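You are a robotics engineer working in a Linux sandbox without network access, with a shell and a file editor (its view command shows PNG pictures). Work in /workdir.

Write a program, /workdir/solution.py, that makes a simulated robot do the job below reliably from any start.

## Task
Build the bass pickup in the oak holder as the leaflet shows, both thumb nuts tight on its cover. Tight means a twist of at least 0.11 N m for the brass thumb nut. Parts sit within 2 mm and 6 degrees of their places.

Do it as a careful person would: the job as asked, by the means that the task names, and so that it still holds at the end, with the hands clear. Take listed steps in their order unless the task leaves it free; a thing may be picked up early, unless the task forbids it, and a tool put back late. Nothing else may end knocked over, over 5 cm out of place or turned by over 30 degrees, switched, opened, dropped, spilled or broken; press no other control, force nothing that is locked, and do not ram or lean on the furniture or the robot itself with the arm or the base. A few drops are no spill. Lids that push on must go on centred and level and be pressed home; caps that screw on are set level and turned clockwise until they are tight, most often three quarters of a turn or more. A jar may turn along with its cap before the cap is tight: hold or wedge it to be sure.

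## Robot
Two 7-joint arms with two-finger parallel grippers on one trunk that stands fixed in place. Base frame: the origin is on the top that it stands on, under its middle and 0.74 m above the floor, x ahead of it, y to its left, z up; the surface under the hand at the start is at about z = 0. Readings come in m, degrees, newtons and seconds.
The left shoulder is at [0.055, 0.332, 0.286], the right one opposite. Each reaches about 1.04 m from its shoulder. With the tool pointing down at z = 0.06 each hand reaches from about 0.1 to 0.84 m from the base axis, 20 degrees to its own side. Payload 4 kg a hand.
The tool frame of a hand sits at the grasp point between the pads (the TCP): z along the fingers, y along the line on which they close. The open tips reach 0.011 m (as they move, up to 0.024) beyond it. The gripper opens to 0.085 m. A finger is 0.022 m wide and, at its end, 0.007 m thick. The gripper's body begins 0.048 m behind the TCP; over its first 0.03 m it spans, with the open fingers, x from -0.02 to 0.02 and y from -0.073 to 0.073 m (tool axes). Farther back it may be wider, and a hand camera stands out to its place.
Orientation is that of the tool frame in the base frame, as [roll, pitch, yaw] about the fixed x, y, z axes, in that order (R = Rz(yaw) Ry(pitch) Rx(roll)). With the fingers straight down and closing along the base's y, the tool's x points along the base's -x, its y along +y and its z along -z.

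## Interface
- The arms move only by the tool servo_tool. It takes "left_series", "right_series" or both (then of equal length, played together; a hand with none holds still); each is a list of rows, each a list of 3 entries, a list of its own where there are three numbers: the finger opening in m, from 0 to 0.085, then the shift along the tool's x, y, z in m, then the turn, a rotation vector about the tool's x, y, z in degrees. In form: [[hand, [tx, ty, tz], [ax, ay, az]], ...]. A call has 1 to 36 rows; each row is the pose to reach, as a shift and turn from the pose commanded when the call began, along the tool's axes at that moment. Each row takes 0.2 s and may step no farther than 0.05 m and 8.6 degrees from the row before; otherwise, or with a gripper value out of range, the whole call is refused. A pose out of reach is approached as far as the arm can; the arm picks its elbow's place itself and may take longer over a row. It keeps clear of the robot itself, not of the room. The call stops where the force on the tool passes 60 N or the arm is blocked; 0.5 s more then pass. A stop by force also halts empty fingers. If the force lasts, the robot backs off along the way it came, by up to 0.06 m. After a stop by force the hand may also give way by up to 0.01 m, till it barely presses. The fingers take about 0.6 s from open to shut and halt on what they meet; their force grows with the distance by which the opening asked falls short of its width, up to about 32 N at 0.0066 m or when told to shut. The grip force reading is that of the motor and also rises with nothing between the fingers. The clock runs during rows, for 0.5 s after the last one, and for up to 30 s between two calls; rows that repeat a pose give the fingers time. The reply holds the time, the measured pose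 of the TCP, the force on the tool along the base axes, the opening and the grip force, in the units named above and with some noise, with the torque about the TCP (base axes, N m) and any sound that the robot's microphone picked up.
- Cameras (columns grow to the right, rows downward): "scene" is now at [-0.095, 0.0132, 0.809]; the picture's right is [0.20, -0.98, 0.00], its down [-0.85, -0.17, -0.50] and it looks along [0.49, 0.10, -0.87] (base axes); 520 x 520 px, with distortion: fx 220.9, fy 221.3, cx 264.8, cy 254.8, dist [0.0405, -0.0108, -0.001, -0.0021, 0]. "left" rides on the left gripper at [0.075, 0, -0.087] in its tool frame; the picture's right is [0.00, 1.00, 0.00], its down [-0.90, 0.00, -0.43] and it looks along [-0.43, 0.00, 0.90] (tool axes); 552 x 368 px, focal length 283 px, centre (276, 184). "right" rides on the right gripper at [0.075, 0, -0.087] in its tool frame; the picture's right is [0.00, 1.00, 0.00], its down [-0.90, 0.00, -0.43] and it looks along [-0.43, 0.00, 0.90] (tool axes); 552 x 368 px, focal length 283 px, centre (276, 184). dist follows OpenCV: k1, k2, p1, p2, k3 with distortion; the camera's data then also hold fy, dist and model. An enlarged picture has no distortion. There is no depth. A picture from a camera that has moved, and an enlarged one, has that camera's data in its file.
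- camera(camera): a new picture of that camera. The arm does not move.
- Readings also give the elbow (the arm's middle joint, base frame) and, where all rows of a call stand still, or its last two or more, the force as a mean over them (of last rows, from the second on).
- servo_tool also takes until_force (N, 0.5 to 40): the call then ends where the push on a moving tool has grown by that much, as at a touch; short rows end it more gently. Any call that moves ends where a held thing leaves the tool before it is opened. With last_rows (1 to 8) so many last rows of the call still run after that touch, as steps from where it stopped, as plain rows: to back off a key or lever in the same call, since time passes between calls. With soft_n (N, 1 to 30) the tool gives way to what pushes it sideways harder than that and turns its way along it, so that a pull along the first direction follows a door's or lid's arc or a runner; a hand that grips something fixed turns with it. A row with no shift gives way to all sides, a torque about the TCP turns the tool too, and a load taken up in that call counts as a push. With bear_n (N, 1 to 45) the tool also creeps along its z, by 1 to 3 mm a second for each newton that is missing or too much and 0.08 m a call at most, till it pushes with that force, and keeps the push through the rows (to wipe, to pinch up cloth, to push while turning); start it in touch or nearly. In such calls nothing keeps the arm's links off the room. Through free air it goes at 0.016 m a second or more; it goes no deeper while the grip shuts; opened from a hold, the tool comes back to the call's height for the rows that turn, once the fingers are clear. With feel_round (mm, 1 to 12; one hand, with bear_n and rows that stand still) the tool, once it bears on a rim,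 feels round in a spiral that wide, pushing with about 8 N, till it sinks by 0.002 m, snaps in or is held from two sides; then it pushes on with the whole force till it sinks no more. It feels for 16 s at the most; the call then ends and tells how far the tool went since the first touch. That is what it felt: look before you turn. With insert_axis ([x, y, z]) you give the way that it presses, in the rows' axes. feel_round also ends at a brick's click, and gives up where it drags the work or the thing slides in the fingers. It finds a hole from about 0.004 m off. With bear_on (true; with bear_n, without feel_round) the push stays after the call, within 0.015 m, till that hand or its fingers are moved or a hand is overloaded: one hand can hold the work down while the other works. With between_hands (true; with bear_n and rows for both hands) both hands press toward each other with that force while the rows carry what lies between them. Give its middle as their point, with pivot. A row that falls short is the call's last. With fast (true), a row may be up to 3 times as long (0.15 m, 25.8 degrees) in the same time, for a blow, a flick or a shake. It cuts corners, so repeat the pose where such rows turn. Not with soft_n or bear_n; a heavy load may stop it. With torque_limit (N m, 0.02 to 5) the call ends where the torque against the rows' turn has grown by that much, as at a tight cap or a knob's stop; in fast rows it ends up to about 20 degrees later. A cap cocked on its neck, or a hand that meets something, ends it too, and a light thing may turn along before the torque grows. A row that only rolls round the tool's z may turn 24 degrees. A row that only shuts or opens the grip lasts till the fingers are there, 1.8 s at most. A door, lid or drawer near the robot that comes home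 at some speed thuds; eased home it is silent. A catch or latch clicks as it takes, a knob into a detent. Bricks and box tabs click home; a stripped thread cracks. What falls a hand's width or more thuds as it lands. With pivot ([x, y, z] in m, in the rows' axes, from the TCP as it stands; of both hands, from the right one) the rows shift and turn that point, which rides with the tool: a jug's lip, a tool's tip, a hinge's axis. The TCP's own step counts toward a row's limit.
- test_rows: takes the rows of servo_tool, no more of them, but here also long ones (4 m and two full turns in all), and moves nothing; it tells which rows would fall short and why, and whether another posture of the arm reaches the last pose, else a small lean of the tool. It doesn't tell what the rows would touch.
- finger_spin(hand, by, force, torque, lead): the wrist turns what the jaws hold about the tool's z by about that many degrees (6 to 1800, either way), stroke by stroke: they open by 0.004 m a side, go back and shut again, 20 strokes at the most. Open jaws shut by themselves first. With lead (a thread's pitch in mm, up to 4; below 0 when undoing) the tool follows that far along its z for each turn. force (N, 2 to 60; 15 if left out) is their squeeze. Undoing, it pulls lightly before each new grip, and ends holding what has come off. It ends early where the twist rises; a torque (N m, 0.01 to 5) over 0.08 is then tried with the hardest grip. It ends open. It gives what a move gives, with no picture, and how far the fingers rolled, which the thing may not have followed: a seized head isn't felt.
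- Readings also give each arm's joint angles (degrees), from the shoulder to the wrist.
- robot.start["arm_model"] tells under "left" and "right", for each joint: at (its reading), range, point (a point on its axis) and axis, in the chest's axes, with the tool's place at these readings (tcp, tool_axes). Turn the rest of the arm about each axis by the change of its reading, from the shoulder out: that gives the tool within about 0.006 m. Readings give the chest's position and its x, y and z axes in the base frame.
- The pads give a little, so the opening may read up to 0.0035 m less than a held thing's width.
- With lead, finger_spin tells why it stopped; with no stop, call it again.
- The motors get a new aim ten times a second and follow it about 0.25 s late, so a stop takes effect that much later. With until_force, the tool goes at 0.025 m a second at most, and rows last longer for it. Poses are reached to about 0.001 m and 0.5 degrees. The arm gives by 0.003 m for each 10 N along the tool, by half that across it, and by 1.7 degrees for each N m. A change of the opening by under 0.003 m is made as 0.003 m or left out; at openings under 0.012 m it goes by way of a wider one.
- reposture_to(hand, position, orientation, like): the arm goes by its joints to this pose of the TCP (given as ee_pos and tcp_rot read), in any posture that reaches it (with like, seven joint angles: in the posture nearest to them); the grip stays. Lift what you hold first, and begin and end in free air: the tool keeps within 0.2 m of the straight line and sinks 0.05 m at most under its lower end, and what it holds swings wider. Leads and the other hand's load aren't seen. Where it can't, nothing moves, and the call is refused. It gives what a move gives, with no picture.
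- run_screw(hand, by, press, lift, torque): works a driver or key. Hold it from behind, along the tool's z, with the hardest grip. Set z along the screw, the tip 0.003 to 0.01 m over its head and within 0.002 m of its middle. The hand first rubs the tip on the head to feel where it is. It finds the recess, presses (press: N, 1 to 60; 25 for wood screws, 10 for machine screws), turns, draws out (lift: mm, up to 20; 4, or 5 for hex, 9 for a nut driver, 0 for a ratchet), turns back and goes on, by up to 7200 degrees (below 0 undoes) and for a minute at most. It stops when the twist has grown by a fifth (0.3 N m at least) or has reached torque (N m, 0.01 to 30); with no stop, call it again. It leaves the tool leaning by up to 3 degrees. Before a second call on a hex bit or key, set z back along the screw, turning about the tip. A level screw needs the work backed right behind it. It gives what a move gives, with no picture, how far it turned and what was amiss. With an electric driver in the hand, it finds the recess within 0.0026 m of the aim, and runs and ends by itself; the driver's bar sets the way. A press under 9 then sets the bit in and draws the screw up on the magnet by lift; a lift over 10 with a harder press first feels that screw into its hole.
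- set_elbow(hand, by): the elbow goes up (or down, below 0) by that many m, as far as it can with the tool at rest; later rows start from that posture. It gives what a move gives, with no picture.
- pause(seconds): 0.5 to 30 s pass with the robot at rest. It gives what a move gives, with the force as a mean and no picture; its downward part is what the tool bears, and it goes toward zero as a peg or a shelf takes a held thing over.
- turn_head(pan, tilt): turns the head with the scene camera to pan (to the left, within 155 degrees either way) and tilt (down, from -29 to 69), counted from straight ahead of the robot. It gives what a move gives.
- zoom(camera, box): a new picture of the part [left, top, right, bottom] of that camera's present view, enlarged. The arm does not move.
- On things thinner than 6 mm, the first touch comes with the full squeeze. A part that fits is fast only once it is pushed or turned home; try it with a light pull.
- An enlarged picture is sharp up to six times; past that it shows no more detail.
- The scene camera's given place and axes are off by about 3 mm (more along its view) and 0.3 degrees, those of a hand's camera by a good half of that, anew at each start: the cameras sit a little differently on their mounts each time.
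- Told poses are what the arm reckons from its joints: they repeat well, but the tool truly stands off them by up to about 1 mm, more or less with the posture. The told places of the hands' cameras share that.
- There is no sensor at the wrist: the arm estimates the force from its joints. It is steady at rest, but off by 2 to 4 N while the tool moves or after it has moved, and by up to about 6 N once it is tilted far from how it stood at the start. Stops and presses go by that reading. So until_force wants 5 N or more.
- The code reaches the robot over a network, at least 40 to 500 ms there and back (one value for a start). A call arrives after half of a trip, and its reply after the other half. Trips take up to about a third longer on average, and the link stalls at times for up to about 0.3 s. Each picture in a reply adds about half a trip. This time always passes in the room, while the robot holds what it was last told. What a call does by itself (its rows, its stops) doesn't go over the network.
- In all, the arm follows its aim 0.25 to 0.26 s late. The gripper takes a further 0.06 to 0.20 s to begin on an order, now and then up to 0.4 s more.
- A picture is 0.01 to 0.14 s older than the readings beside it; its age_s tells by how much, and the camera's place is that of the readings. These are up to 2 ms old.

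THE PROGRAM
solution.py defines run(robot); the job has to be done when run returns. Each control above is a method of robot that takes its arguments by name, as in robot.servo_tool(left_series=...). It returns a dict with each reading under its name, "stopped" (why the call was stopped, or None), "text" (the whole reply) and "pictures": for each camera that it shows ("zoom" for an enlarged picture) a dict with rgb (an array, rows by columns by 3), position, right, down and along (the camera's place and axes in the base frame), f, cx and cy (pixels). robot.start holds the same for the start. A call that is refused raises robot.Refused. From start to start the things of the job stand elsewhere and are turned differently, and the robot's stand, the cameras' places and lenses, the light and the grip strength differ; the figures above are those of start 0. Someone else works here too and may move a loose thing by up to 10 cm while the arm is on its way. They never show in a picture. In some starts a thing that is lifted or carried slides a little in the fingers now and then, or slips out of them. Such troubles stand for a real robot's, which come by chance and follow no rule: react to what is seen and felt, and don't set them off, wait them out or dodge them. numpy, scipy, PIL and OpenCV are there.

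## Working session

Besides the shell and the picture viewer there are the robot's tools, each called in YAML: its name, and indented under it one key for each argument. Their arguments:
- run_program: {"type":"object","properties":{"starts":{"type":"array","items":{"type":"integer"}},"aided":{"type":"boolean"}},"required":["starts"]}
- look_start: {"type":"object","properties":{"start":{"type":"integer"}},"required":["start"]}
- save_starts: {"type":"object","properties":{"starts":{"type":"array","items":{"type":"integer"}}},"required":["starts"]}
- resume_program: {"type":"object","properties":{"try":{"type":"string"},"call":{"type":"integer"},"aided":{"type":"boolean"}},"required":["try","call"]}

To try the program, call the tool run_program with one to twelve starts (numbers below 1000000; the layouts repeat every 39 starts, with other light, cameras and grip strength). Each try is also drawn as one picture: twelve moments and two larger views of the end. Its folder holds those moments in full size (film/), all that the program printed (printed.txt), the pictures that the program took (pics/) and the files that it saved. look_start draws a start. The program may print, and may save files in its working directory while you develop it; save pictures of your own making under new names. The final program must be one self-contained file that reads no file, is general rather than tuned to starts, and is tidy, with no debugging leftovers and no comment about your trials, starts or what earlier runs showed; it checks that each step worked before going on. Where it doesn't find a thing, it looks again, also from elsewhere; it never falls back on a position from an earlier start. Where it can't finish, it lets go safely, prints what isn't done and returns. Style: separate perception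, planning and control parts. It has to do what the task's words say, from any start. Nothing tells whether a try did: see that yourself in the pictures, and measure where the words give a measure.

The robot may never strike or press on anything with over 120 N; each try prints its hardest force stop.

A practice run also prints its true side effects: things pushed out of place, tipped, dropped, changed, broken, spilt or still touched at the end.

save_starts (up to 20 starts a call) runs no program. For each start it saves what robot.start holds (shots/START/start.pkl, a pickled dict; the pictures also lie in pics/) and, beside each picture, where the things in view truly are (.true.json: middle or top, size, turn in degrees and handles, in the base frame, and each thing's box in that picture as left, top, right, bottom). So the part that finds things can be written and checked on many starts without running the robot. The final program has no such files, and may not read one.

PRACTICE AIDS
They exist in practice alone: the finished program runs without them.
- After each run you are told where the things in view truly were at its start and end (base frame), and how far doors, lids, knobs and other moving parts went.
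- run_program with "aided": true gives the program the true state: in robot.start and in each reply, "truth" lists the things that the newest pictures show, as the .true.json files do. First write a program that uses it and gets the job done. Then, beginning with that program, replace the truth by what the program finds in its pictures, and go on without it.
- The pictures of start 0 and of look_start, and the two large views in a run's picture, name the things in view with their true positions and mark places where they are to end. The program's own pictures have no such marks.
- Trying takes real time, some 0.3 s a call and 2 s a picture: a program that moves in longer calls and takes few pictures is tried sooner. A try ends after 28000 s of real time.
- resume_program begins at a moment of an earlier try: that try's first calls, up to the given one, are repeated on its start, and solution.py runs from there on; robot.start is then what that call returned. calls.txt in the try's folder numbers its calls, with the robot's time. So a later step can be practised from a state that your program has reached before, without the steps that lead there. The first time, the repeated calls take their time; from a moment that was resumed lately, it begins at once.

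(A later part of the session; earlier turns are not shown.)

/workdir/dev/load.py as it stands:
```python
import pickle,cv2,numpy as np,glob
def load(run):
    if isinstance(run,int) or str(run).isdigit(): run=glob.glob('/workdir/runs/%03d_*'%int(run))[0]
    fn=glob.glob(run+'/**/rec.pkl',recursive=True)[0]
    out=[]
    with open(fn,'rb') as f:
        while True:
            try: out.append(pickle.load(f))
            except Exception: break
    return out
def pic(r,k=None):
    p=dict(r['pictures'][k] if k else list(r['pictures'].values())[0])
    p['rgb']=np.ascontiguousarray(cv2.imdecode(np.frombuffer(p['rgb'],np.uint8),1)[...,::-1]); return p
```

```bash
mkdir -p /workdir/src; cd /workdir; cat > src/10_geometry.py <<'E'
"""Builds the bass pickup in its oak holder, in the order of the leaflet.

Lengths are millimetres and angles degrees; metres appear only where the robot is spoken to.
Poses are 4 x 4 matrices. The file has these parts:

    geometry and drawings   shapes of the parts, the hand and the bench
    perception              finding things in pictures and measuring their poses
    planning                kinematics, clearance, routes and grasps
    control                 calls to the robot
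    the job                 the steps of the leaflet, each with its checks
"""
import itertools
from dataclasses import dataclass, field

import cv2
import numpy as np
from scipy import ndimage
from scipy.optimize import least_squares
from scipy.spatial.transform import Rotation

# ======================================================================================
# Geometry
# ======================================================================================


def shift(x=0.0, y=0.0, z=0.0):
    pose = np.eye(4)
    pose[:3, 3] = x, y, z
    return pose


def turn(x=0.0, y=0.0, z=0.0):
    """The pose that is turned by a rotation vector."""
    pose = np.eye(4)
    pose[:3, :3] = cv2.Rodrigues(np.radians([x, y, z]))[0]
    return pose


def inverse(pose):
    return np.linalg.inv(pose)


def apply(pose, points):
    return np.asarray(points, float) @ pose[:3, :3].T + pose[:3, 3]


def rotation_vector(pose):
    return Rotation.from_matrix(pose[..., :3, :3]).as_rotvec(degrees=True)


def heading(pose):
    """The direction of the pose's x axis, seen from above."""
    return np.degrees(np.arctan2(pose[1, 0], pose[0, 0]))


def apart(a, b):
    """The level distance between two poses."""
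    return np.hypot(*(a[:2, 3] - b[:2, 3]))


def norm(vectors):
    return np.linalg.norm(vectors, axis=-1)


def unit(vectors):
    return vectors / np.maximum(norm(vectors), 1e-9)[..., None]


def wrap(angle, period=360.0):
    return (angle + period / 2) % period - period / 2


@dataclass
class Solid:
    """A block whose upright edges are rounded; rounded all the way it is a cylinder."""
    pose: np.ndarray
    half: np.ndarray
    radius: float = 0.0

    def moved(self, pose):
        return Solid(pose @ self.pose, self.half, self.radius)


def block(xs, ys, zs, radius=0.0):
    spans = np.array([xs, ys, zs], float)
    return Solid(shift(*spans.mean(1)), np.ptp(spans, axis=1) / 2, radius)


def cylinder(x, y, zs, radius):
    return block((x - radius, x + radius), (y - radius, y + radius), zs, radius)


def distances(points, solids):
    """Signed distances from points (..., 3) to each of the solids, as (..., solids)."""
    poses = np.array([s.pose for s in solids], 'f4')
    radius = np.array([s.radius for s in solids], 'f4')
    half = np.array([s.half for s in solids], 'f4')
    points = np.asarray(points, 'f4')
    x, y, z = (abs(points @ poses[:, :3, i].T - (poses[:, :3, i] * poses[:, :3, 3]).sum(1)) - half[:, i]
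               for i in range(3))

    def corner(a, b):
        return np.sqrt(np.maximum(a, 0) ** 2 + np.maximum(b, 0) ** 2) + np.minimum(np.maximum(a, b), 0)

    return corner(corner(x + radius, y + radius) - radius, z)
E
cat > /tmp/kin.py <<'E'
exec(open('/workdir/src/10_geometry.py').read())
def base_pose(position, angles):
    pose = shift(*np.multiply(position, 1000))
    pose[:3, :3] = Rotation.from_euler('xyz', angles, degrees=True).as_matrix()
    return pose

class Kinematics:
    """One arm, described standing straight up, with all joints at zero."""

    def __init__(self, model, chest):
        self.limits = np.array(model['range'], float)
        self.points = apply(chest, np.multiply(model['point'], 1000))
        self.axes = unit(np.array(model['axis'])) @ chest[:3, :3].T
        self.tool = shift(*np.multiply(model['tcp'], 1000))
        self.tool[:3, :3] = Rotation.from_matrix(np.transpose(model['tool_axes'])).as_matrix()
        self.tool = chest @ self.tool
        links = self.links(-np.array(model['at']))
        self.points, self.axes = self.joints(links)
        self.tool = links[-1] @ self.tool

    def links(self, q):
        """How far each link is moved from the upright arm, for joint angles (..., 7)."""
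        angle = np.radians(q)[..., None, None]
        cross = np.cross(np.eye(3), self.axes[:, None])
        spin = np.eye(3) + np.sin(angle) * cross + (1 - np.cos(angle)) * (cross @ cross)
        links = np.zeros(np.shape(q) + (4, 4))
        links[..., :3, :3] = spin
        links[..., :3, 3] = self.points - (spin @ self.points[..., None])[..., 0]
        links[..., 3, 3] = 1
        for i in range(1, 7):
            links[..., i, :, :] = links[..., i - 1, :, :] @ links[..., i, :, :]
        return links

    def joints(self, links):
        spin = links[..., :3, :3]
        return (spin @ self.points[..., None])[..., 0] + links[..., :3, 3], (spin @ self.axes[..., None])[..., 0]

    def forward(self, q):
        return self.links(q)[..., -1, :, :] @ self.tool

    def converge(self, q, target, rounds=4):
        """The postures nearest to q (n, 7) that put the tool at the target, and which of them do."""
        for left in range(rounds, -1, -1):
            links = self.links(q)
            tool = links[:, -1] @ self.tool
            twist = Rotation.from_matrix(target[..., :3, :3] @ tool[:, :3, :3].swapaxes(1, 2)).as_rotvec()
            error = np.c_[target[..., :3, 3] - tool[:, :3, 3], 300 * twist]
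            if not left:
                return q, norm(error) < 0.5
            points, axes = self.joints(links)
            jacobian = np.concatenate([np.cross(axes, tool[:, None, :3, 3] - points), 300 * axes], 2)
            gram = jacobian.swapaxes(1, 2) @ jacobian + 4 * np.eye(6)
            q = q + np.degrees(jacobian @ np.linalg.solve(gram, error[..., None]))[..., 0]

    def slack(self, q):
        return np.minimum(q - self.limits[:, 0], self.limits[:, 1] - q).min(-1)

    def postures(self, target):
        """Postures that reach the target, with the elbow all round its circle."""
        heights = self.points[[1, 3, 5], 2]
        shoulder = np.r_[self.points[0, :2], heights[0]]
        upper, fore = np.diff(heights)
        span = target[:3, 3] - (self.tool[2, 3] - heights[2]) * target[:3, 2] - shoulder
        length = norm(span)
        if not abs(upper - fore) < length < upper + fore - 1:
            return np.zeros((0, 7))
        along = (upper ** 2 - fore ** 2 + length ** 2) / (2 * length)
        side = unit(np.cross([0, 0, 1], span))
        swivel = np.radians(np.arange(-120, 121, 10))[:, None]
        elbow = along * span / length + np.sqrt(upper ** 2 - along ** 2) * (
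            np.cos(swivel) * np.cross(span / length, side) + np.sin(swivel) * side)
        first, second = unit(elbow), unit(span - elbow)
        hinge = unit(np.cross(first, second))
        bend = np.degrees(np.arccos((first * second).sum(1)))

        def frames(axis):
            return np.stack([np.cross(hinge, axis), hinge, axis], 2)

        def both_ways(m):
            angles = np.degrees([np.arctan2(m[:, 1, 2], m[:, 0, 2]), np.arccos(m[:, 2, 2].clip(-1, 1)),
                                 np.arctan2(m[:, 2, 1], -m[:, 2, 0])]).T
            return angles, angles * [1, -1, 1] + [180, 0, 180]

        wrist = frames(second).swapaxes(1, 2) @ target[:3, :3] @ self.tool[:3, :3].T
        q = np.vstack([np.c_[a, bend, b] for a in both_ways(frames(first)) for b in both_ways(wrist)])
        q = wrap(q * np.sign(self.axes.sum(1)))
        q = q[self.slack(q) > -3]
        if not len(q):
            return q
        q, reached = self.converge(q, target)
        return q[reached & (self.slack(q) > 0)]
E
cat > /tmp/t1.py <<'E'
exec(open('/tmp/kin.py').read())
import pickle,time,sys
sys.path.insert(0,'/workdir/dev')
from load import *
np.set_printoptions(precision=1,suppress=True,linewidth=160)
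L=load(8);st=L[0][3]
chest=shift(*np.multiply(st['chest position'],1000)); chest[:3,:3]=np.array(st['chest axes']).T
K={h:Kinematics(st['arm_model'][h],chest) for h in('left','right')}
prev=st
for n,name,kw,r,t in L[1:]:
    if name=='reposture_to':
        h=kw['hand'];k=K[h];q=np.array(r[h+'_joint angles']);q0=np.array(prev[h+'_joint angles'])
        print(h,'err',k.forward(q)[:3,3]-np.multiply(r[h+'_ee_pos'],1000),'dt',round(r['time']-prev['time'],1),'maxdq',abs(q-q0).max().round(), 'dist', norm(k.forward(q)[:3,3]-k.forward(q0)[:3,3]).round())
        if r['stopped']:
            print('  joints',k.joints(k.links(q))[0][[1,3,4,5,6]].ravel())
            t0=time.time();Q=k.postures(base_pose(kw['position'],kw['orientation']));print('  n',len(Q),time.time()-t0)
            if len(Q):
                like=np.array(kw.get('like',q0)); g=Q[norm(Q-like).argmin()]
                g=k.converge(g[None],base_pose(kw['position'],kw['orientation']))[0][0]
                c=(unit(Q-q0)@unit(q-q0)); print('  nearest',g,'ratio',np.round((q-q0)/(g-q0)*100),'best cos',c.max().round(4),Q[c.argmax()])
    if 'time' in r: prev=r
E
python3 /tmp/t1.py
```

```text
right err [ 0.2  0.1 -0.1] dt 2.7 maxdq 38.0 dist 292.0
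right err [-0.2  0.7  0.7] dt 1.3 maxdq 1.0 dist 2.0
  joints [  62.9 -334.7  285.8  380.6 -152.2  492.8  525.    -9.5  445.2  600.2   60.7  420.1  600.5   60.   252.6]
  n 82 0.0045223236083984375
  nearest [ 40.9  34.4  -0.  130.7   0.1  15.  139. ] ratio [  1.   3.   1.   2.  -2.   2. -92.] best cos 0.9827 [ 28.3  36.  -17.1 130.2  34.   18.  105. ]
right err [0.1 0.6 0.2] dt 4.6 maxdq 85.0 dist 357.0
right err [-0.1 -0.3  0. ] dt 1.3 maxdq 7.0 dist 30.0
right err [-0.7 -0.2 -0.2] dt 2.3 maxdq 32.0 dist 201.0
right err [0.9 0.1 0.2] dt 3.4 maxdq 54.0 dist 31.0
right err [0.5 0.1 0.1] dt 5.7 maxdq 95.0 dist 728.0
left err [ 0.1  0.2 -0. ] dt 2.9 maxdq 32.0 dist 63.0
  joints [ 56.6 334.2 285.8 -54.3 245.4 681.9 127.3 345.6 659.4 218.  399.1 648.1 244.1 353.3 489.2]
  n 84 0.0036172866821289062
  nearest [  60.    44.3   79.2  110.9  -47.8   67.8 -142.3] ratio [24. 19. 20. 31. 14. 33. 23.] best cos 0.9961 [  56.8   37.7   69.4  110.8  -40.8   61.1 -149.6]
left err [-0.1  0.4  0.1] dt 3.7 maxdq 22.0 dist 16.0
  joints [ 56.9 334.5 285.8 -44.7 264.7 688.1 142.7 351.2 657.5 236.5 397.9 642.1 257.9 356.6 481.3]
  n 84 0.0035858154296875
  nearest [ 11.4  23.3   0.  109.2  -0.   47.4 168.6] ratio [ 8.  6.  2.  6. 12.  8.  7.] best cos 0.9983 [ 11.4  23.3   0.  109.2  -0.   47.4 168.6]
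left err [-0.3 -0.1 -0.1] dt 1.2 maxdq 1.0 dist 5.0
  joints [ 56.9 334.5 285.8 -41.  268.  689.6 146.9 352.4 656.5 241.  398.1 639.7 261.9 357.5 478.7]
  n 87 0.0034284591674804688
  nearest [ -12.7   24.6  -22.8  109.9   12.6   47.9 -106.8] ratio [ 1.  2.  2. -0.  1.  2.  5.] best cos 0.9256 [ -12.7   24.6  -22.8  109.9   12.6   47.9 -106.8]
left err [-0.1  0.6  0.2] dt 14.6 maxdq 290.0 dist 689.0
  joints [  60.8  335.4  285.8 -123.1  365.8  663.    21.1  265.8  775.9   95.9  217.7  833.5  262.7  229.9  825.2]
  n 62 0.003127574920654297
  nearest [  6.9 -27.5 -14.1  78.7  28.4  44.  151.9] ratio [102. 102.  68.  94. 112.  92.  88.] best cos 0.9992 [ 18.4 -26.3 -12.2  78.8  41.   48.1 143.6]
```

```bash
cd /workdir; cat > /tmp/t2.py <<'E'
exec(open('/tmp/kin.py').read())
import pickle,time,sys
sys.path.insert(0,'/workdir/dev')
from load import *
np.set_printoptions(precision=2,suppress=True,linewidth=160)
L=load(8);st=L[0][3]
chest=shift(*np.multiply(st['chest position'],1000)); chest[:3,:3]=np.array(st['chest axes']).T
K={h:Kinematics(st['arm_model'][h],chest) for h in('left','right')}
# link, along (from shoulder), lateral, r
S=[(-1,z,0,50) for z in(-260,-210,-160)]+[(0,-110,0,52),(0,-60,-12,56),(0,0,-28,55),(1,0,32,55),(1,60,22,54),(1,120,10,50),(1,180,10,48),(2,240,10,48),(2,300,10,50),(2,360,22,54),(2,421,32,55),(3,421,-24,55),(3,480,-14,52),(3,540,0,42),(3,590,0,38),(3,640,0,38),(4,690,14,42),(4,735,20,44),(5,735,-20,44),(5,780,-14,42),(5,830,0,38)]
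def spheres(h,q):
    k=K[h];Ls=k.links(np.array(q,float));side=1 if h=='left' else -1
    out=[]
    for l,z,y,r in S:
        p=np.r_[k.points[0,:2]+[0,side*y],k.points[1,2]+z]
        out.append(np.r_[apply(Ls[l],p) if l>=0 else p,r])
    return np.array(out)
for n,name,kw,r,t in L[1:]:
    if name=='reposture_to' and r['stopped'] and kw['hand']=='left':
        s=spheres('left',r['left_joint angles']); i=(s[:,1]+s[:,3]).argmax(); k=K['left']; print(i,S[i],s[i,1]+s[i,3],k.joints(k.links(np.array(r['left_joint angles'])))[1][[3,5]].ravel())
def proj(p,P):
    P=P/1000-p['position'];a=P@p['right'];b=P@p['down'];c=P@p['along'];x=a/c;y=b/c
    if 'dist' in p:
        k1,k2,p1,p2,k3=p['dist'];r=x*x+y*y;g=1+k1*r+k2*r*r+k3*r**3
        x,y=x*g+2*p1*x*y+p2*(r+2*x*x),y*g+p1*(r+2*y*y)+2*p2*x*y
    return np.c_[p['cx']+p['f']*x,p['cy']+p.get('fy',p['f'])*y],c
ims=[]
for n,name,kw,r,t in L:
    if n in (0,26,32,36) and 'scene' in r['pictures']:
        p=pic(r,'scene');im=cv2.resize(p['rgb'],None,fx=1.3,fy=1.3)
        for h in K:
            for s in spheres(h,r[h+'_joint angles']):
                d=s[:3]-np.multiply(p['position'],1000);u=unit(np.cross(d,[.3,.2,1]));v=unit(np.cross(d,u));a=np.linspace(0,6.3,30)[:,None]
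                uv,c=proj(p,s[:3]+s[3]*(np.cos(a)*u+np.sin(a)*v))
                if c.min()>0.1 and abs(uv-260).max()<400: cv2.polylines(im,[(uv*1.3).astype('i4')],False,(255,0,0),1)
        ims.append(im)
cv2.imwrite('/tmp/a.png',np.vstack([np.hstack(ims[:2]),np.hstack(ims[2:4])])[...,::-1])
E
python3 /tmp/t2.py
```

```text
20 (4, 735, 20, 44) 459.96308901291945 [-0.5   0.86  0.05 -0.51  0.8  -0.31]
20 (4, 735, 20, 44) 459.628026475444 [-0.44  0.9   0.04 -0.47  0.84 -0.28]
20 (4, 735, 20, 44) 459.878519138687 [-0.43  0.9   0.04 -0.46  0.85 -0.27]
13 (2, 421, 32, 55) 444.2074720375329 [ 0.45  0.88  0.15 -0.02  0.75  0.66]Traceback (most recent call last):
  File "/tmp/t2.py", line 37, in <module>
    cv2.imwrite('/tmp/a.png',np.vstack([np.hstack(ims[:2]),np.hstack(ims[2:4])])[...,::-1])
                                                           ~~~~~~~~~^^^^^^^^^^
    return _nx.concatenate(arrs, 1, dtype=dtype, casting=casting)
           ~~~~~~~~~~~~~~~^^^^^^^^^^^^^^^^^^^^^^^^^^^^^^^^^^^^^^^
ValueError: need at least one array to concatenate
```

View /tmp/a.png

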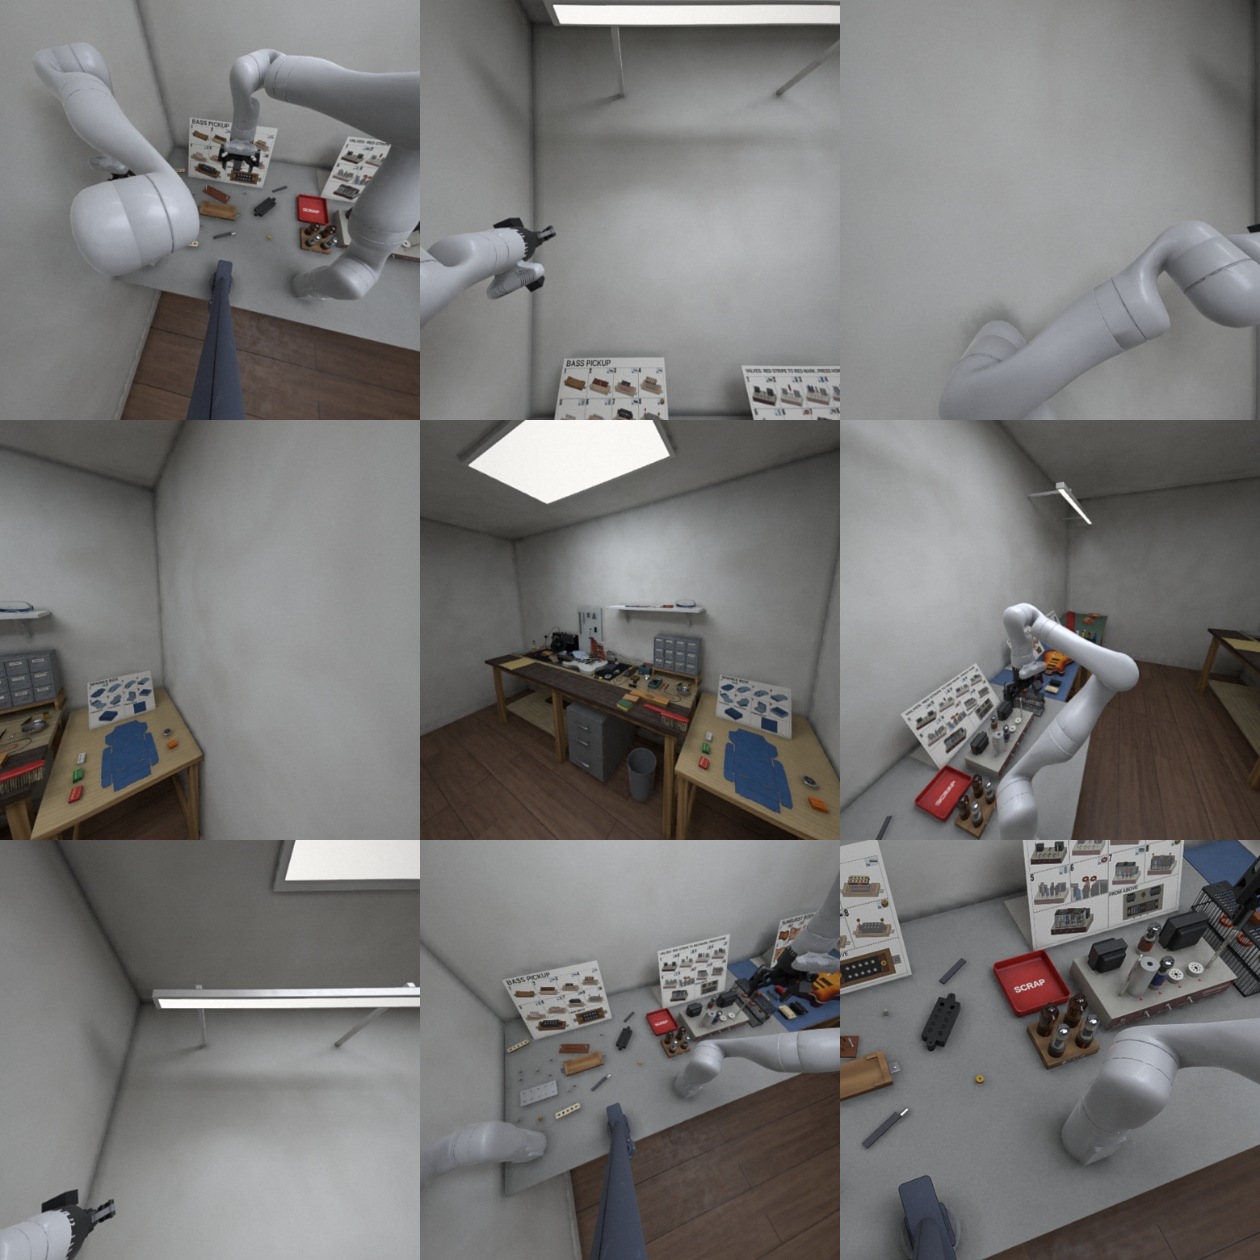

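```bash
cd /workdir; sed -i "s/if n in (0,26,32,36) and 'scene' in r\['pictures'\]:/if 'scene' in r['pictures'] and (cnt:=globals().get('cnt',-1)+1) in (0,2,5,7):/" /tmp/t2.py; python3 /tmp/t2.py
```

```text
20 (4, 735, 20, 44) 459.96308901291945 [-0.5   0.86  0.05 -0.51  0.8  -0.31]
20 (4, 735, 20, 44) 459.628026475444 [-0.44  0.9   0.04 -0.47  0.84 -0.28]
20 (4, 735, 20, 44) 459.878519138687 [-0.43  0.9   0.04 -0.46  0.85 -0.27]
13 (2, 421, 32, 55) 444.2074720375329 [ 0.45  0.88  0.15 -0.02  0.75  0.66]Traceback (most recent call last):
  File "/tmp/t2.py", line 32, in <module>
    for s in spheres(h,r[h+'_joint angles']):
                       ~^^^^^^^^^^^^^^^^^^^
KeyError: 'left_joint angles'
```

View /tmp/a.png

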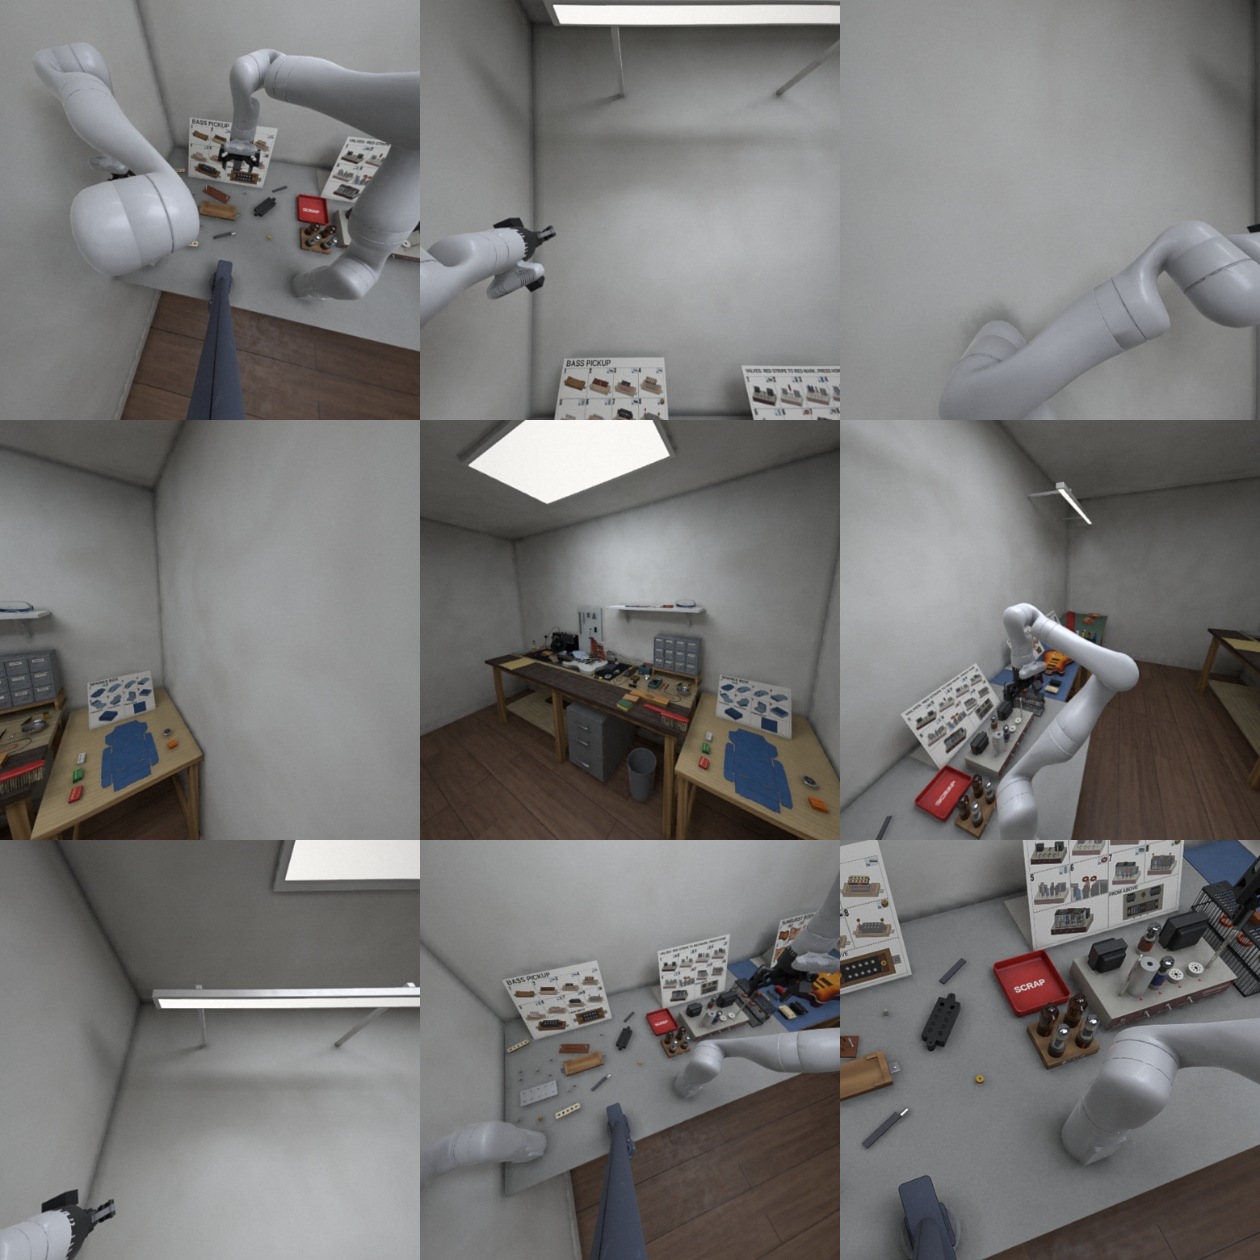

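```bash
cd /workdir; python3 - <<'E'
s=open('/tmp/t2.py').read()
s=s.replace("for n,name,kw,r,t in L:\n","for n,name,kw,r,t in L:\n    if 'left_joint angles' in r: last=r\n    elif name in('camera','zoom') and n<26: print(r.keys(),r['text'])\n").replace("spheres(h,r[h+'_joint angles'])","spheres(h,last[h+'_joint angles'])")
open('/tmp/t2.py','w').write(s)
E
rm /tmp/a.png; python3 /tmp/t2.py; ls -la /tmp/a.png
```

```text
20 (4, 735, 20, 44) 459.96308901291945 [-0.5   0.86  0.05 -0.51  0.8  -0.31]
20 (4, 735, 20, 44) 459.628026475444 [-0.44  0.9   0.04 -0.47  0.84 -0.28]
20 (4, 735, 20, 44) 459.878519138687 [-0.43  0.9   0.04 -0.46  0.85 -0.27]
13 (2, 421, 32, 55) 444.2074720375329 [ 0.45  0.88  0.15 -0.02  0.75  0.66]
dict_keys(['stopped', 'text', 'taken', 'pictures']) taken
dict_keys(['stopped', 'text', 'taken', 'pictures']) taken
dict_keys(['stopped', 'text', 'taken', 'pictures']) taken
dict_keys(['stopped', 'text', 'taken', 'pictures']) taken
dict_keys(['stopped', 'text', 'taken', 'pictures']) taken
-rw-r--r-- 1 agent agent 1945469 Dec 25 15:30 /tmp/a.png
```

View /tmp/a.png

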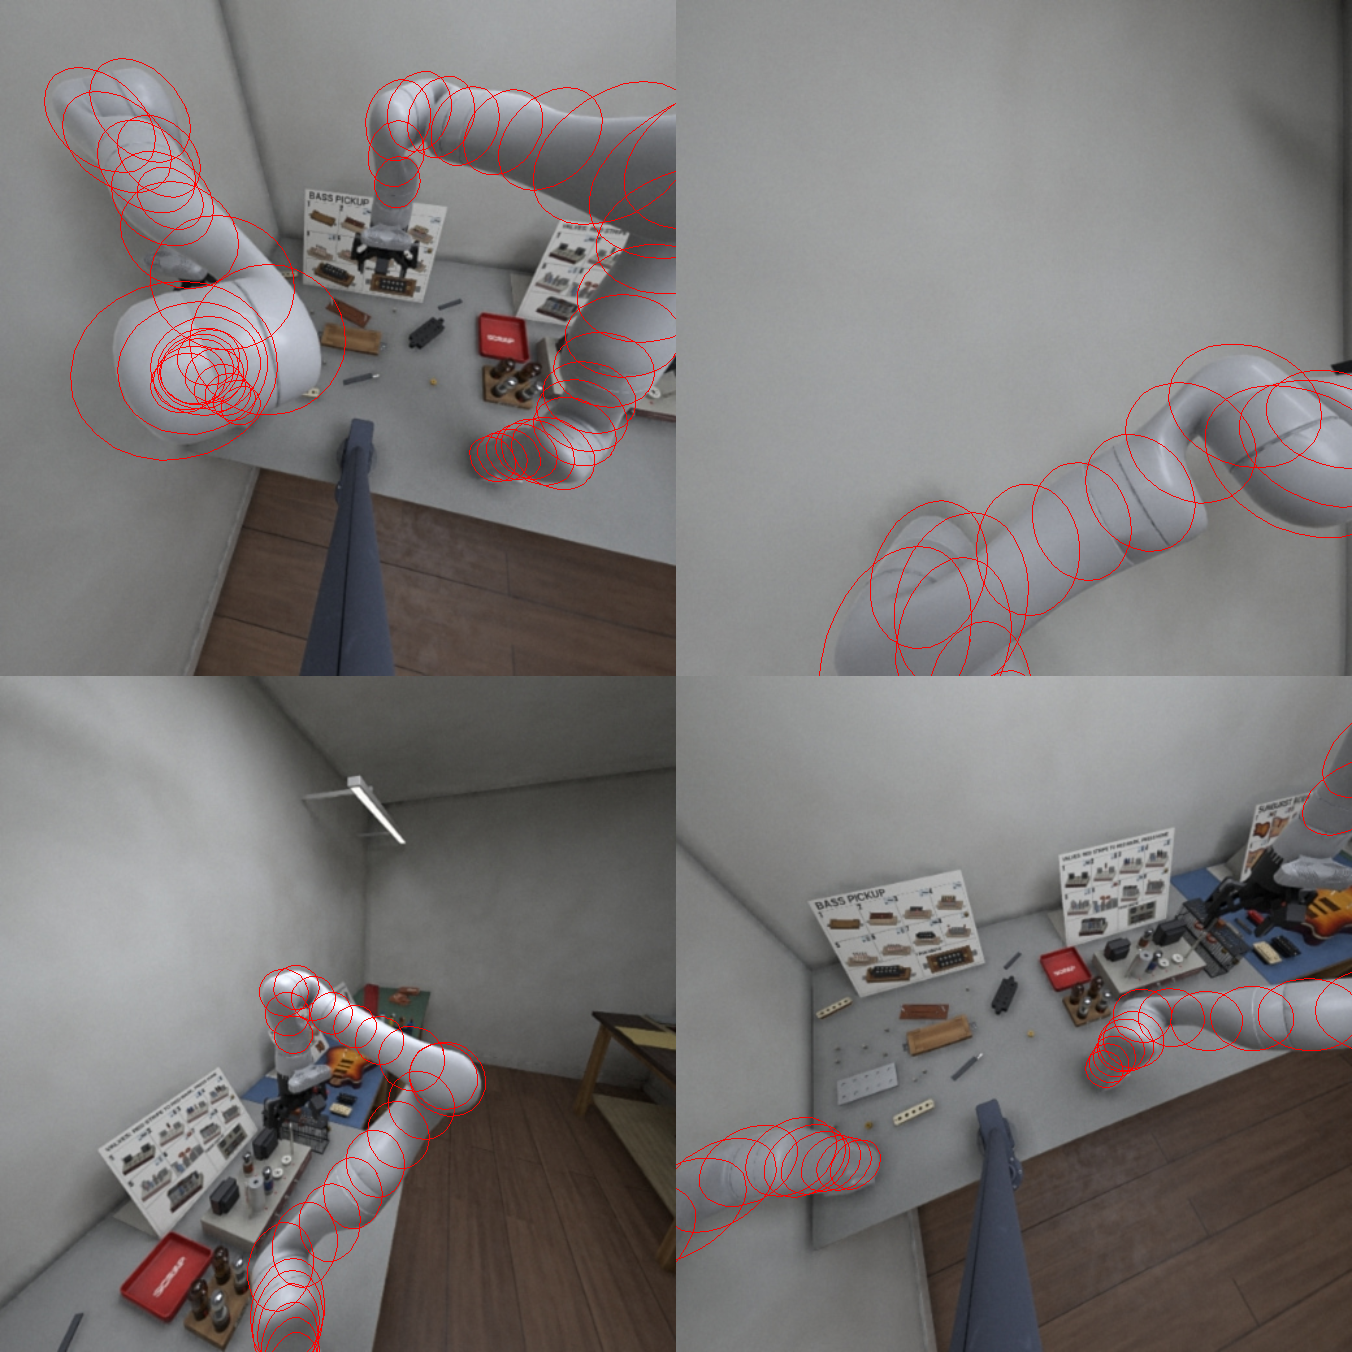

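```bash
cd /workdir; cat > src/40_kinematics.py <<'E'


# ======================================================================================
# Planning: kinematics, clearance and routes
# ======================================================================================


class Kinematics:
    """One arm, described standing straight up with all joints at zero."""

    def __init__(self, model, chest):
        self.limits = np.array(model['range'], float)
        self.points = apply(chest, np.multiply(model['point'], 1000))
        self.axes = unit(np.array(model['axis'])) @ chest[:3, :3].T
        tool = shift(*np.multiply(model['tcp'], 1000))
        tool[:3, :3] = Rotation.from_matrix(np.transpose(model['tool_axes'])).as_matrix()
        links = self.links(-np.array(model['at']))
        self.points, self.axes = self.joints(links)
        self.tool = links[-1] @ chest @ tool
        self.shoulder = np.r_[self.points[0, :2], self.points[1, 2]]

    def links(self, q):
        """How each link is moved from the upright arm, for joint angles (..., 7)."""
        angle = np.radians(q)[..., None, None]
        cross = np.cross(np.eye(3), self.axes[:, None])
        spin = np.eye(3) + np.sin(angle) * cross + (1 - np.cos(angle)) * (cross @ cross)
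        links = np.zeros(np.shape(q) + (4, 4))
        links[..., :3, :3] = spin
        links[..., :3, 3] = self.points - (spin @ self.points[..., None])[..., 0]
        links[..., 3, 3] = 1
        for i in range(1, 7):
            links[..., i, :, :] = links[..., i - 1, :, :] @ links[..., i, :, :]
        return links

    def joints(self, links):
        spin = links[..., :3, :3]
        return (spin @ self.points[..., None])[..., 0] + links[..., :3, 3], (spin @ self.axes[..., None])[..., 0]

    def forward(self, q):
        return self.links(q)[..., -1, :, :] @ self.tool

    def slack(self, q):
        """Degrees left to the nearest joint limit or to a stretched elbow."""
        low = self.limits[:, 0] + [0, 0, 0, 15, 0, 0, 0]
        return np.minimum(q - low, self.limits[:, 1] - q).min(-1)

    def converge(self, q, target, rounds=3):
        """The postures nearest to q (n, 7) with the tool at the target, and which of them got there."""
        for left in range(rounds, -1, -1):
            links = self.links(q)
            tool = links[:, -1] @ self.tool
            twist = Rotation.from_matrix(target[..., :3, :3] @ tool[:, :3, :3].swapaxes(1, 2)).as_rotvec()
            error = np.c_[target[..., :3, 3] - tool[:, :3, 3], 300 * twist]
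            if not left:
                return q, norm(error) < 0.5
            points, axes = self.joints(links)
            jacobian = np.concatenate([np.cross(axes, tool[:, None, :3, 3] - points), 300 * axes], 2)
            gram = jacobian.swapaxes(1, 2) @ jacobian + 4 * np.eye(6)
            q = q + np.degrees(jacobian @ np.linalg.solve(gram, error[..., None]))[..., 0]

    def postures(self, target):
        """Postures that reach the target, with the elbow at steps round its circle."""
        upper, fore = np.diff(self.points[[1, 3, 5], 2])
        span = target[:3, 3] - (self.tool[2, 3] - self.points[5, 2]) * target[:3, 2] - self.shoulder
        length = norm(span)
        if not 220 < length < upper + fore - 5:
            return np.zeros((0, 7))
        along = (upper ** 2 - fore ** 2 + length ** 2) / (2 * length)
        side = unit(np.cross([0, 0, 1], span))
        swivel = np.radians(np.arange(-105, 106, 15))[:, None]
        elbow = along * span / length + np.sqrt(upper ** 2 - along ** 2) * (
            np.cos(swivel) * np.cross(span / length, side) + np.sin(swivel) * side)
        first, second = unit(elbow), unit(span - elbow)
        hinge = unit(np.cross(first, second))
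        bend = np.degrees(np.arccos((first * second).sum(1)))

        def frames(axis):
            return np.stack([np.cross(hinge, axis), hinge, axis], 2)

        def both_ways(m):
            angles = np.degrees([np.arctan2(m[:, 1, 2], m[:, 0, 2]), np.arccos(m[:, 2, 2].clip(-1, 1)),
                                 np.arctan2(m[:, 2, 1], -m[:, 2, 0])]).T
            return angles, angles * [1, -1, 1] + [180, 0, 180]

        wrist = frames(second).swapaxes(1, 2) @ target[:3, :3] @ self.tool[:3, :3].T
        q = np.vstack([np.c_[a, bend, b] for a in both_ways(frames(first)) for b in both_ways(wrist)])
        q = wrap(q * np.sign(self.axes.sum(1)))
        q = q[self.slack(q) > 0]
        if not len(q):
            return q
        q, reached = self.converge(q, target)
        return q[reached & (self.slack(q) > JOINT_SLACK)]


JOINT_SLACK = 3.0
LEVERS = np.array([800, 900, 550, 600, 320, 330, 110]) * np.pi / 180  # sweep of the arm per degree of a joint

# Balls that wrap the arm: joints before it, height above the shoulder, offset outward, radius.
ARM_BALLS = np.array([
    (0, -255, 0, 50), (0, -205, 0, 50), (0, -155, 0, 50), (1, -110, 0, 52), (1, -60, -12, 56), (1, 0, -28, 55),
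    (2, 0, 32, 55), (2, 60, 24, 54), (2, 120, 12, 52), (2, 180, 10, 52), (3, 240, 10, 54), (3, 300, 12, 54),
    (3, 360, 24, 54), (3, 421, 32, 55), (4, 421, -24, 55), (4, 480, -14, 52), (4, 540, 0, 44), (4, 590, 0, 42),
    (4, 640, 0, 42), (5, 690, 12, 42), (5, 735, 16, 44), (6, 735, -16, 44), (6, 780, -12, 42), (6, 830, 0, 40)])


class Arm:
    """What the planner knows of an arm: its shape, its posture and what it holds."""

    def __init__(self, name, model, chest):
        self.name = name
        self.kinematics = Kinematics(model, chest)
        self.side = np.sign(self.kinematics.shoulder[1])
        self.q = np.array(model['at'], float)
        self.tool = self.aim = self.kinematics.forward(self.q)
        self.gap = self.asked_gap = WIDE_OPEN
        self.force = np.zeros(3)
        self.rest = np.array([10, -50, 0, 65, 0, 45, 0]) * [-1, 1, 1, 1, 1, 1, 1]

    def balls(self, q, hand):
        """Centres (..., n, 3) and radii of the arm's balls, followed by those of the hand."""
        links = self.kinematics.links(q)
        frames = np.concatenate([np.broadcast_to(np.eye(4), links[..., :1, :, :].shape), links], -3)
        frames = frames[..., ARM_BALLS[:, 0], :3, :]
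        upright = self.kinematics.shoulder + np.c_[0 * ARM_BALLS[:, 1], self.side * ARM_BALLS[:, 2], ARM_BALLS[:, 1]]
        arm = (frames[..., :3] @ upright[..., None])[..., 0] + frames[..., 3]
        tool = links[..., -1, :, :] @ self.kinematics.tool
        placed = hand[:, :3] @ tool[..., :3, :3].swapaxes(-1, -2) + tool[..., None, :3, 3]
        return np.concatenate([arm, placed], -2), np.r_[ARM_BALLS[:, 3], hand[:, 3]]


class Space:
    """The room in which one arm, with given balls at its hand, can move while the other stands still."""

    def __init__(self, arm, hand, solids, other, other_q):
        self.arm, self.hand, self.solids = arm, hand, solids
        self.kinematics = arm.kinematics
        centres, radii = other.balls(other_q, hand_balls(WIDE_OPEN))
        self.other = centres[radii > 12], radii[radii > 12]
        self.moving = np.r_[ARM_BALLS[:, 0] > 1, np.ones(len(hand), bool)]
        self.outer = np.r_[ARM_BALLS[:, 1] > 600, np.ones(len(hand), bool)]
        self.inner = np.r_[ARM_BALLS[:, 1] < 200, np.zeros(len(hand), bool)]

    def clearance(self, q):
        """The least room, beyond the safety margins, at each of the postures (n, 7)."""
        centres, radii = self.arm.balls(q, self.hand)
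        centres = centres.astype('f4')
        padded = radii * 1.15

        def between(chosen, others, other_radii):
            a = centres[:, chosen]
            squares = (a ** 2).sum(-1)[..., None] + (others ** 2).sum(-1)[..., None, :] - 2 * a @ others.swapaxes(-1, -2)
            return (np.sqrt(np.maximum(squares, 0)) - padded[chosen, None] - other_radii).min((1, 2))

        room = (distances(centres[:, self.moving], self.solids).min(2) - padded[self.moving]).min(1)
        own = between(self.outer, centres[:, self.inner], radii[self.inner] + 8)
        other = between(self.moving & (radii > 6), self.other[0].astype('f4'), self.other[1] + 15)
        return np.minimum(room, np.minimum(own, other))

    def descents(self, q, start, end):
        """Follows the straight line from start to end from the postures q, as the servo would.
        Gives the postures at the end and the least clearance and joint slack on the way."""
        steps = int(norm(end[:3, 3] - start[:3, 3]) // 30) + 1
        room, slack = self.clearance(q), self.kinematics.slack(q)
        for share in np.arange(1, steps + 1) / steps:
            q, reached = self.kinematics.converge(q, between_poses(start, end, share), 2)
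            room = np.where(reached, np.minimum(room, self.clearance(q)), -np.inf)
            slack = np.minimum(slack, self.kinematics.slack(q))
        return q, room, slack

    def free(self, a, b, least):
        shares = np.linspace(0, 1, int(abs(b - a) @ LEVERS / 18) + 2)[:, None]
        return all(self.clearance(a + part * (b - a)).min() >= least
                   for part in (shares[::6], shares))

    def level_route(self, a, b, least, depth=3):
        """A direct route, propped up by postures at the height of its ends wherever it would sag."""
        if self.free(a, b, least):
            return [b]
        if not depth:
            return None
        start, middle, end = self.kinematics.forward(np.array([a, (a + b) / 2, b]))
        raised = middle.copy()
        raised[2, 3] = max(middle[2, 3], (start[2, 3] + end[2, 3]) / 2) + 12
        (q,), (reached,) = self.kinematics.converge((a + b)[None] / 2, raised, 5)
        if not reached or self.kinematics.slack(q) < JOINT_SLACK or self.clearance(q[None])[0] < least:
            return None
        first = self.level_route(a, q, least, depth - 1)
        second = first and self.level_route(q, b, least, depth - 1)
        return second and first + second

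    def searched_route(self, a, b, least):
        """A route found by growing random trees from both ends, then shortened."""
        random = np.random.default_rng(0)
        low, high = self.kinematics.limits.T + np.array([[20], [-8]])
        trees = [([a], [-1]), ([b], [-1])]

        def grow(tree, goal, steps):
            nodes, parents = tree
            at = int(norm((np.array(nodes) - goal) * LEVERS).argmin())
            for _ in range(steps):
                way = goal - nodes[at]
                share = min(1.0, 250 / max(norm(way * LEVERS), 1e-6))
                if not self.free(nodes[at], nodes[at] + share * way, least):
                    break
                nodes.append(nodes[at] + share * way)
                parents.append(at)
                at = len(nodes) - 1
                if share == 1:
                    return at, True
            return at, False

        def branch(tree, at):
            return [] if at < 0 else branch(tree, tree[1][at]) + [tree[0][at]]

        for attempt in range(1500):
            one, other = trees[attempt % 2], trees[1 - attempt % 2]
            goal = random.normal(a + random.random() * (b - a), random.uniform(15, 70)).clip(low, high)
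            tip, _ = grow(one, goal, 3)
            meeting, met = grow(other, one[0][tip], 30)
            if met:
                path = branch(one, tip) + branch(other, meeting)[-2::-1]
                return self.shortened(path[::-1] if attempt % 2 else path, least, random)[1:]
        return None

    def shortened(self, path, least, random):
        for _ in range(60):
            if len(path) < 3:
                break
            i, j = np.sort(random.choice(len(path) - 1, 2, replace=False))
            a, b = (path[k] + random.random() * (path[k + 1] - path[k]) for k in (i, j))
            if self.free(a, b, least):
                path = path[:i + 1] + [a, b] + path[j + 1:]
        kept = [0]
        while kept[-1] < len(path) - 1:
            kept.append(next(j for j in range(len(path) - 1, kept[-1], -1)
                             if j == kept[-1] + 1 or self.free(path[kept[-1]], path[j], least)))
        return [path[i] for i in kept]

    def hops(self, a, b):
        """Splits a move until the tool stays near a straight line, so that the robot takes it as it is."""
        places = self.kinematics.forward(np.linspace(a, b, 13))[:, :3, 3]
        bulge = norm(places - np.linspace(places[0], places[-1], 13)).max()
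        if bulge < 130 and places[:, 2].min() > places[[0, -1], 2].min() - 30 and abs(b - a).max() < 170:
            return [b]
        return self.hops(a, (a + b) / 2) + self.hops((a + b) / 2, b)

    def route(self, a, b):
        """Postures that lead from a to b in joint-straight hops, or None."""
        least = min(0.0, self.clearance(np.array([a, b])).min() - 0.5)
        path = self.level_route(a, b, least) or self.searched_route(a, b, least)
        return path and [q for start, end in zip([a] + path, path) for q in self.hops(start, end)]
E
cat >> src/10_geometry.py <<'E'


def between_poses(a, b, share):
    pose = a @ turn(*rotation_vector(inverse(a) @ b) * share)
    pose[:3, 3] = a[:3, 3] + share * (b[:3, 3] - a[:3, 3])
    return pose
E
cat > src/20_drawings.py <<'E'


# ======================================================================================
# Drawings: the hand
# ======================================================================================

WIDE_OPEN = 85.0


def finger_reach(gap):
    """How far the fingertips stand beyond the tool point."""
    return float(np.interp(gap, [0, 15, 25, 40, 55, 70, 85], [24.1, 24.3, 23.8, 22.6, 19.9, 16.1, 10.8]))


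def hand_balls(gap):
    """Balls (x, y, z, radius) that wrap the hand, in the tool frame."""
    tip, pad = finger_reach(gap), gap / 2
    finger = [(x, pad + y, tip, 0) for x in (-11, 11) for y in (0, 7)]
    finger += [(x, pad + 3.5, tip - 3.5, 3.5) for x in (-7, 0, 7)]
    finger += [(x, pad + 7, tip - back, 7) for x in (-5, 5) for back in (12, 22, 32)]
    finger += [(0, y, z, r) for y, z, r in np.linspace((pad + 14, tip - 44, 15), (max(50, pad + 14), -64, 20), 3)]
    body = [(0, y, -69, 21) for y in (-25, 0, 25)] + [(0, 0, z, 40) for z in (-105, -140, -180)]
    body += [(80, 0, -98, 27), (48, 0, -105, 20), (-35, 0, -99, 24)] + [(57, y, -151, 21) for y in (-29, 0, 29)]
    return np.vstack([finger, np.multiply(finger, [1, -1, 1, 1]), body])
E
cat > /tmp/t3.py <<'E'
for f in ['10_geometry','20_drawings','40_kinematics']: exec(open(f'/workdir/src/{f}.py').read())
import pickle,time
np.set_printoptions(precision=0,suppress=True,linewidth=160)
POST=[block((-220,80),(-55,55),(0,900))]
for s in range(39):
    st=pickle.load(open(f'/workdir/shots/{s}/start.pkl','rb'))
    chest=shift(*np.multiply(st['chest position'],1000)); chest[:3,:3]=np.array(st['chest axes']).T
    A={h:Arm(h,st['arm_model'][h],chest) for h in('left','right')}
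    for h,o in(('left','right'),('right','left')):
        a=A[h];c,r=a.balls(a.q,hand_balls(85))
        B=3000
        solids=POST+[block((-B,B),(max(440,(c[:,1]+r).max()+10),B),(-B,B)),block((max(450,(c[:,0]+r).max()+10),B),(-B,B),(-B,B)),block((130,B),(-B,B),(-B,210)),block((-B,B),(-B,B),(-B,100)),block((-B,B),(-B,B),(1200,B)),block((-B,-650),(-B,B),(-B,B))]
        sp=Space(a,hand_balls(85),solids,A[o],A[o].q)
        t=time.time();p=sp.route(a.q,a.rest)
        print(s,h,sp.clearance(np.array([a.q,a.rest])),None if p is None else len(p),round(time.time()-t,2),end=' | ')
        if s==0: print(np.array(p), a.kinematics.forward(np.array(p))[:,:3,3],a.kinematics.joints(a.kinematics.links(a.rest))[0])
        a.q=a.rest
    print()
E
python3 /tmp/t3.py
```

```text
0 left [-34.  15.] 2 0.01 | [[-40. -42. -16.  91.  -9.  69. -69.]
 [-10. -50.   0.  65.   0.  45.   0.]] [[ 315.  343.  640.]
 [  87.  333. 1015.]] [[  60.  330.  158.]
 [  59.  335.  286.]
 [-101.  314.  421.]
 [-258.  279.  556.]
 [-204.  282.  758.]
 [-177.  287.  860.]
 [ -34.  312.  944.]]
0 right [11. 44.] 2 0.13 | [[ 35. -11.  -5.  80.   8.  71.  83.]
 [-10. -50.   0.  65.   0.  45.   0.]] [[ 397.  -91.  574.]
 [  87. -333. 1015.]] [[  60. -330.  158.]
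 [  59. -335.  286.]
 [-101. -314.  421.]
 [-258. -279.  556.]
 [-204. -282.  758.]
 [-177. -287.  860.]
 [ -34. -312.  944.]]

1 left [-8. 15.] 4 0.16 | 1 right [12. 44.] 3 0.13 | 
2 left [ 7. 21.] 3 0.01 | 2 right [12. 44.] 3 0.11 | 
3 left [ 6. 44.] 4 0.12 | 3 right [13. 44.] 3 0.12 | 
4 left [ 6. 44.] 2 0.11 | 4 right [16. 44.] 3 0.14 | 
5 left [-31.  15.] 2 0.01 | 5 right [13. 44.] 4 0.12 | 
6 left [ 6. 44.] 3 0.12 | 6 right [12. 44.] 3 0.11 | 
7 left [ 6. 44.] 3 0.11 | 7 right [11. 44.] 3 0.13 | 
8 left [ 7. 44.] 4 0.14 | 8 right [14. 44.] 4 0.13 | 
9 left [ 6. 15.] 3 0.1 | 9 right [ 6. 44.] 3 0.12 | 
10 left [ 1. 15.] 2 0.01 | 10 right [10. 44.] 3 0.12 | 
11 left [ 7. 44.] 2 0.11 | 11 right [11. 44.] 5 0.12 | 
12 left [ 7. 44.] 2 0.11 | 12 right [12. 44.] 3 0.13 | 
13 left [-7. 21.] 5 0.2 | 13 right [12. 44.] 4 0.13 | 
14 left [ 6. 15.] 3 0.18 | 14 right [ 6. 44.] 3 0.12 | 
15 left [-7. 15.] 5 0.17 | 15 right [12. 44.] 5 0.12 | 
16 left [ 6. 32.] 4 0.29 | 16 right [11. 44.] 4 0.11 | 
17 left [ 6. 33.] 3 0.17 | 17 right [ 6. 44.] 3 0.11 | 
18 left [ 2. 26.] 4 0.15 | 18 right [13. 44.] 3 0.11 | 
19 left [ 7. 44.] 2 0.1 | 19 right [ 6. 44.] 3 0.1 | 
20 left [ 6. 44.] 3 0.13 | 20 right [13. 44.] 3 0.14 | 
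21 left [ 6. 15.] 4 0.19 | 21 right [13. 44.] 3 0.12 | 
22 left [17. 15.] 4 0.12 | 22 right [12. 44.] 3 0.13 | 
23 left [ 6. 44.] 2 0.11 | 23 right [11. 44.] 4 0.12 | 
24 left [-32.  15.] 2 0.01 | 24 right [15. 44.] 3 0.12 | 
25 left [-7. 24.] 4 0.15 | 25 right [12. 44.] 3 0.1 | 
26 left [ 6. 44.] 3 0.11 | 26 right [11. 44.] 3 0.13 | 
27 left [ 7. 44.] 2 0.01 | 27 right [11. 44.] 3 0.1 | 
28 left [ 2. 22.] 3 0.11 | 28 right [ 6. 44.] 3 0.13 | 
29 left [ 6. 44.] 2 0.12 | 29 right [ 6. 44.] 4 0.12 | 
30 left [ 6. 15.] 2 0.11 | 30 right [16. 44.] 2 0.11 | 
31 left [ 6. 15.] 5 0.18 | 31 right [ 6. 44.] 4 0.11 | 
32 left [ 7. 44.] 3 0.1 | 32 right [13. 44.] 4 0.11 | 
33 left [ 6. 44.] 2 0.11 | 33 right [14. 44.] 4 0.12 | 
34 left [ 2. 23.] 3 0.12 | 34 right [ 6. 44.] 3 0.13 | 
35 left [ 6. 44.] 3 0.11 | 35 right [12. 44.] 3 0.12 | 
36 left [ 6. 26.] 5 0.16 | 36 right [13. 44.] 3 0.11 | 
37 left [ 7. 44.] 2 0.11 | 37 right [11. 44.] 3 0.13 | 
38 left [ 6. 44.] 3 0.11 | 38 right [11. 44.] 3 0.13 | 
```

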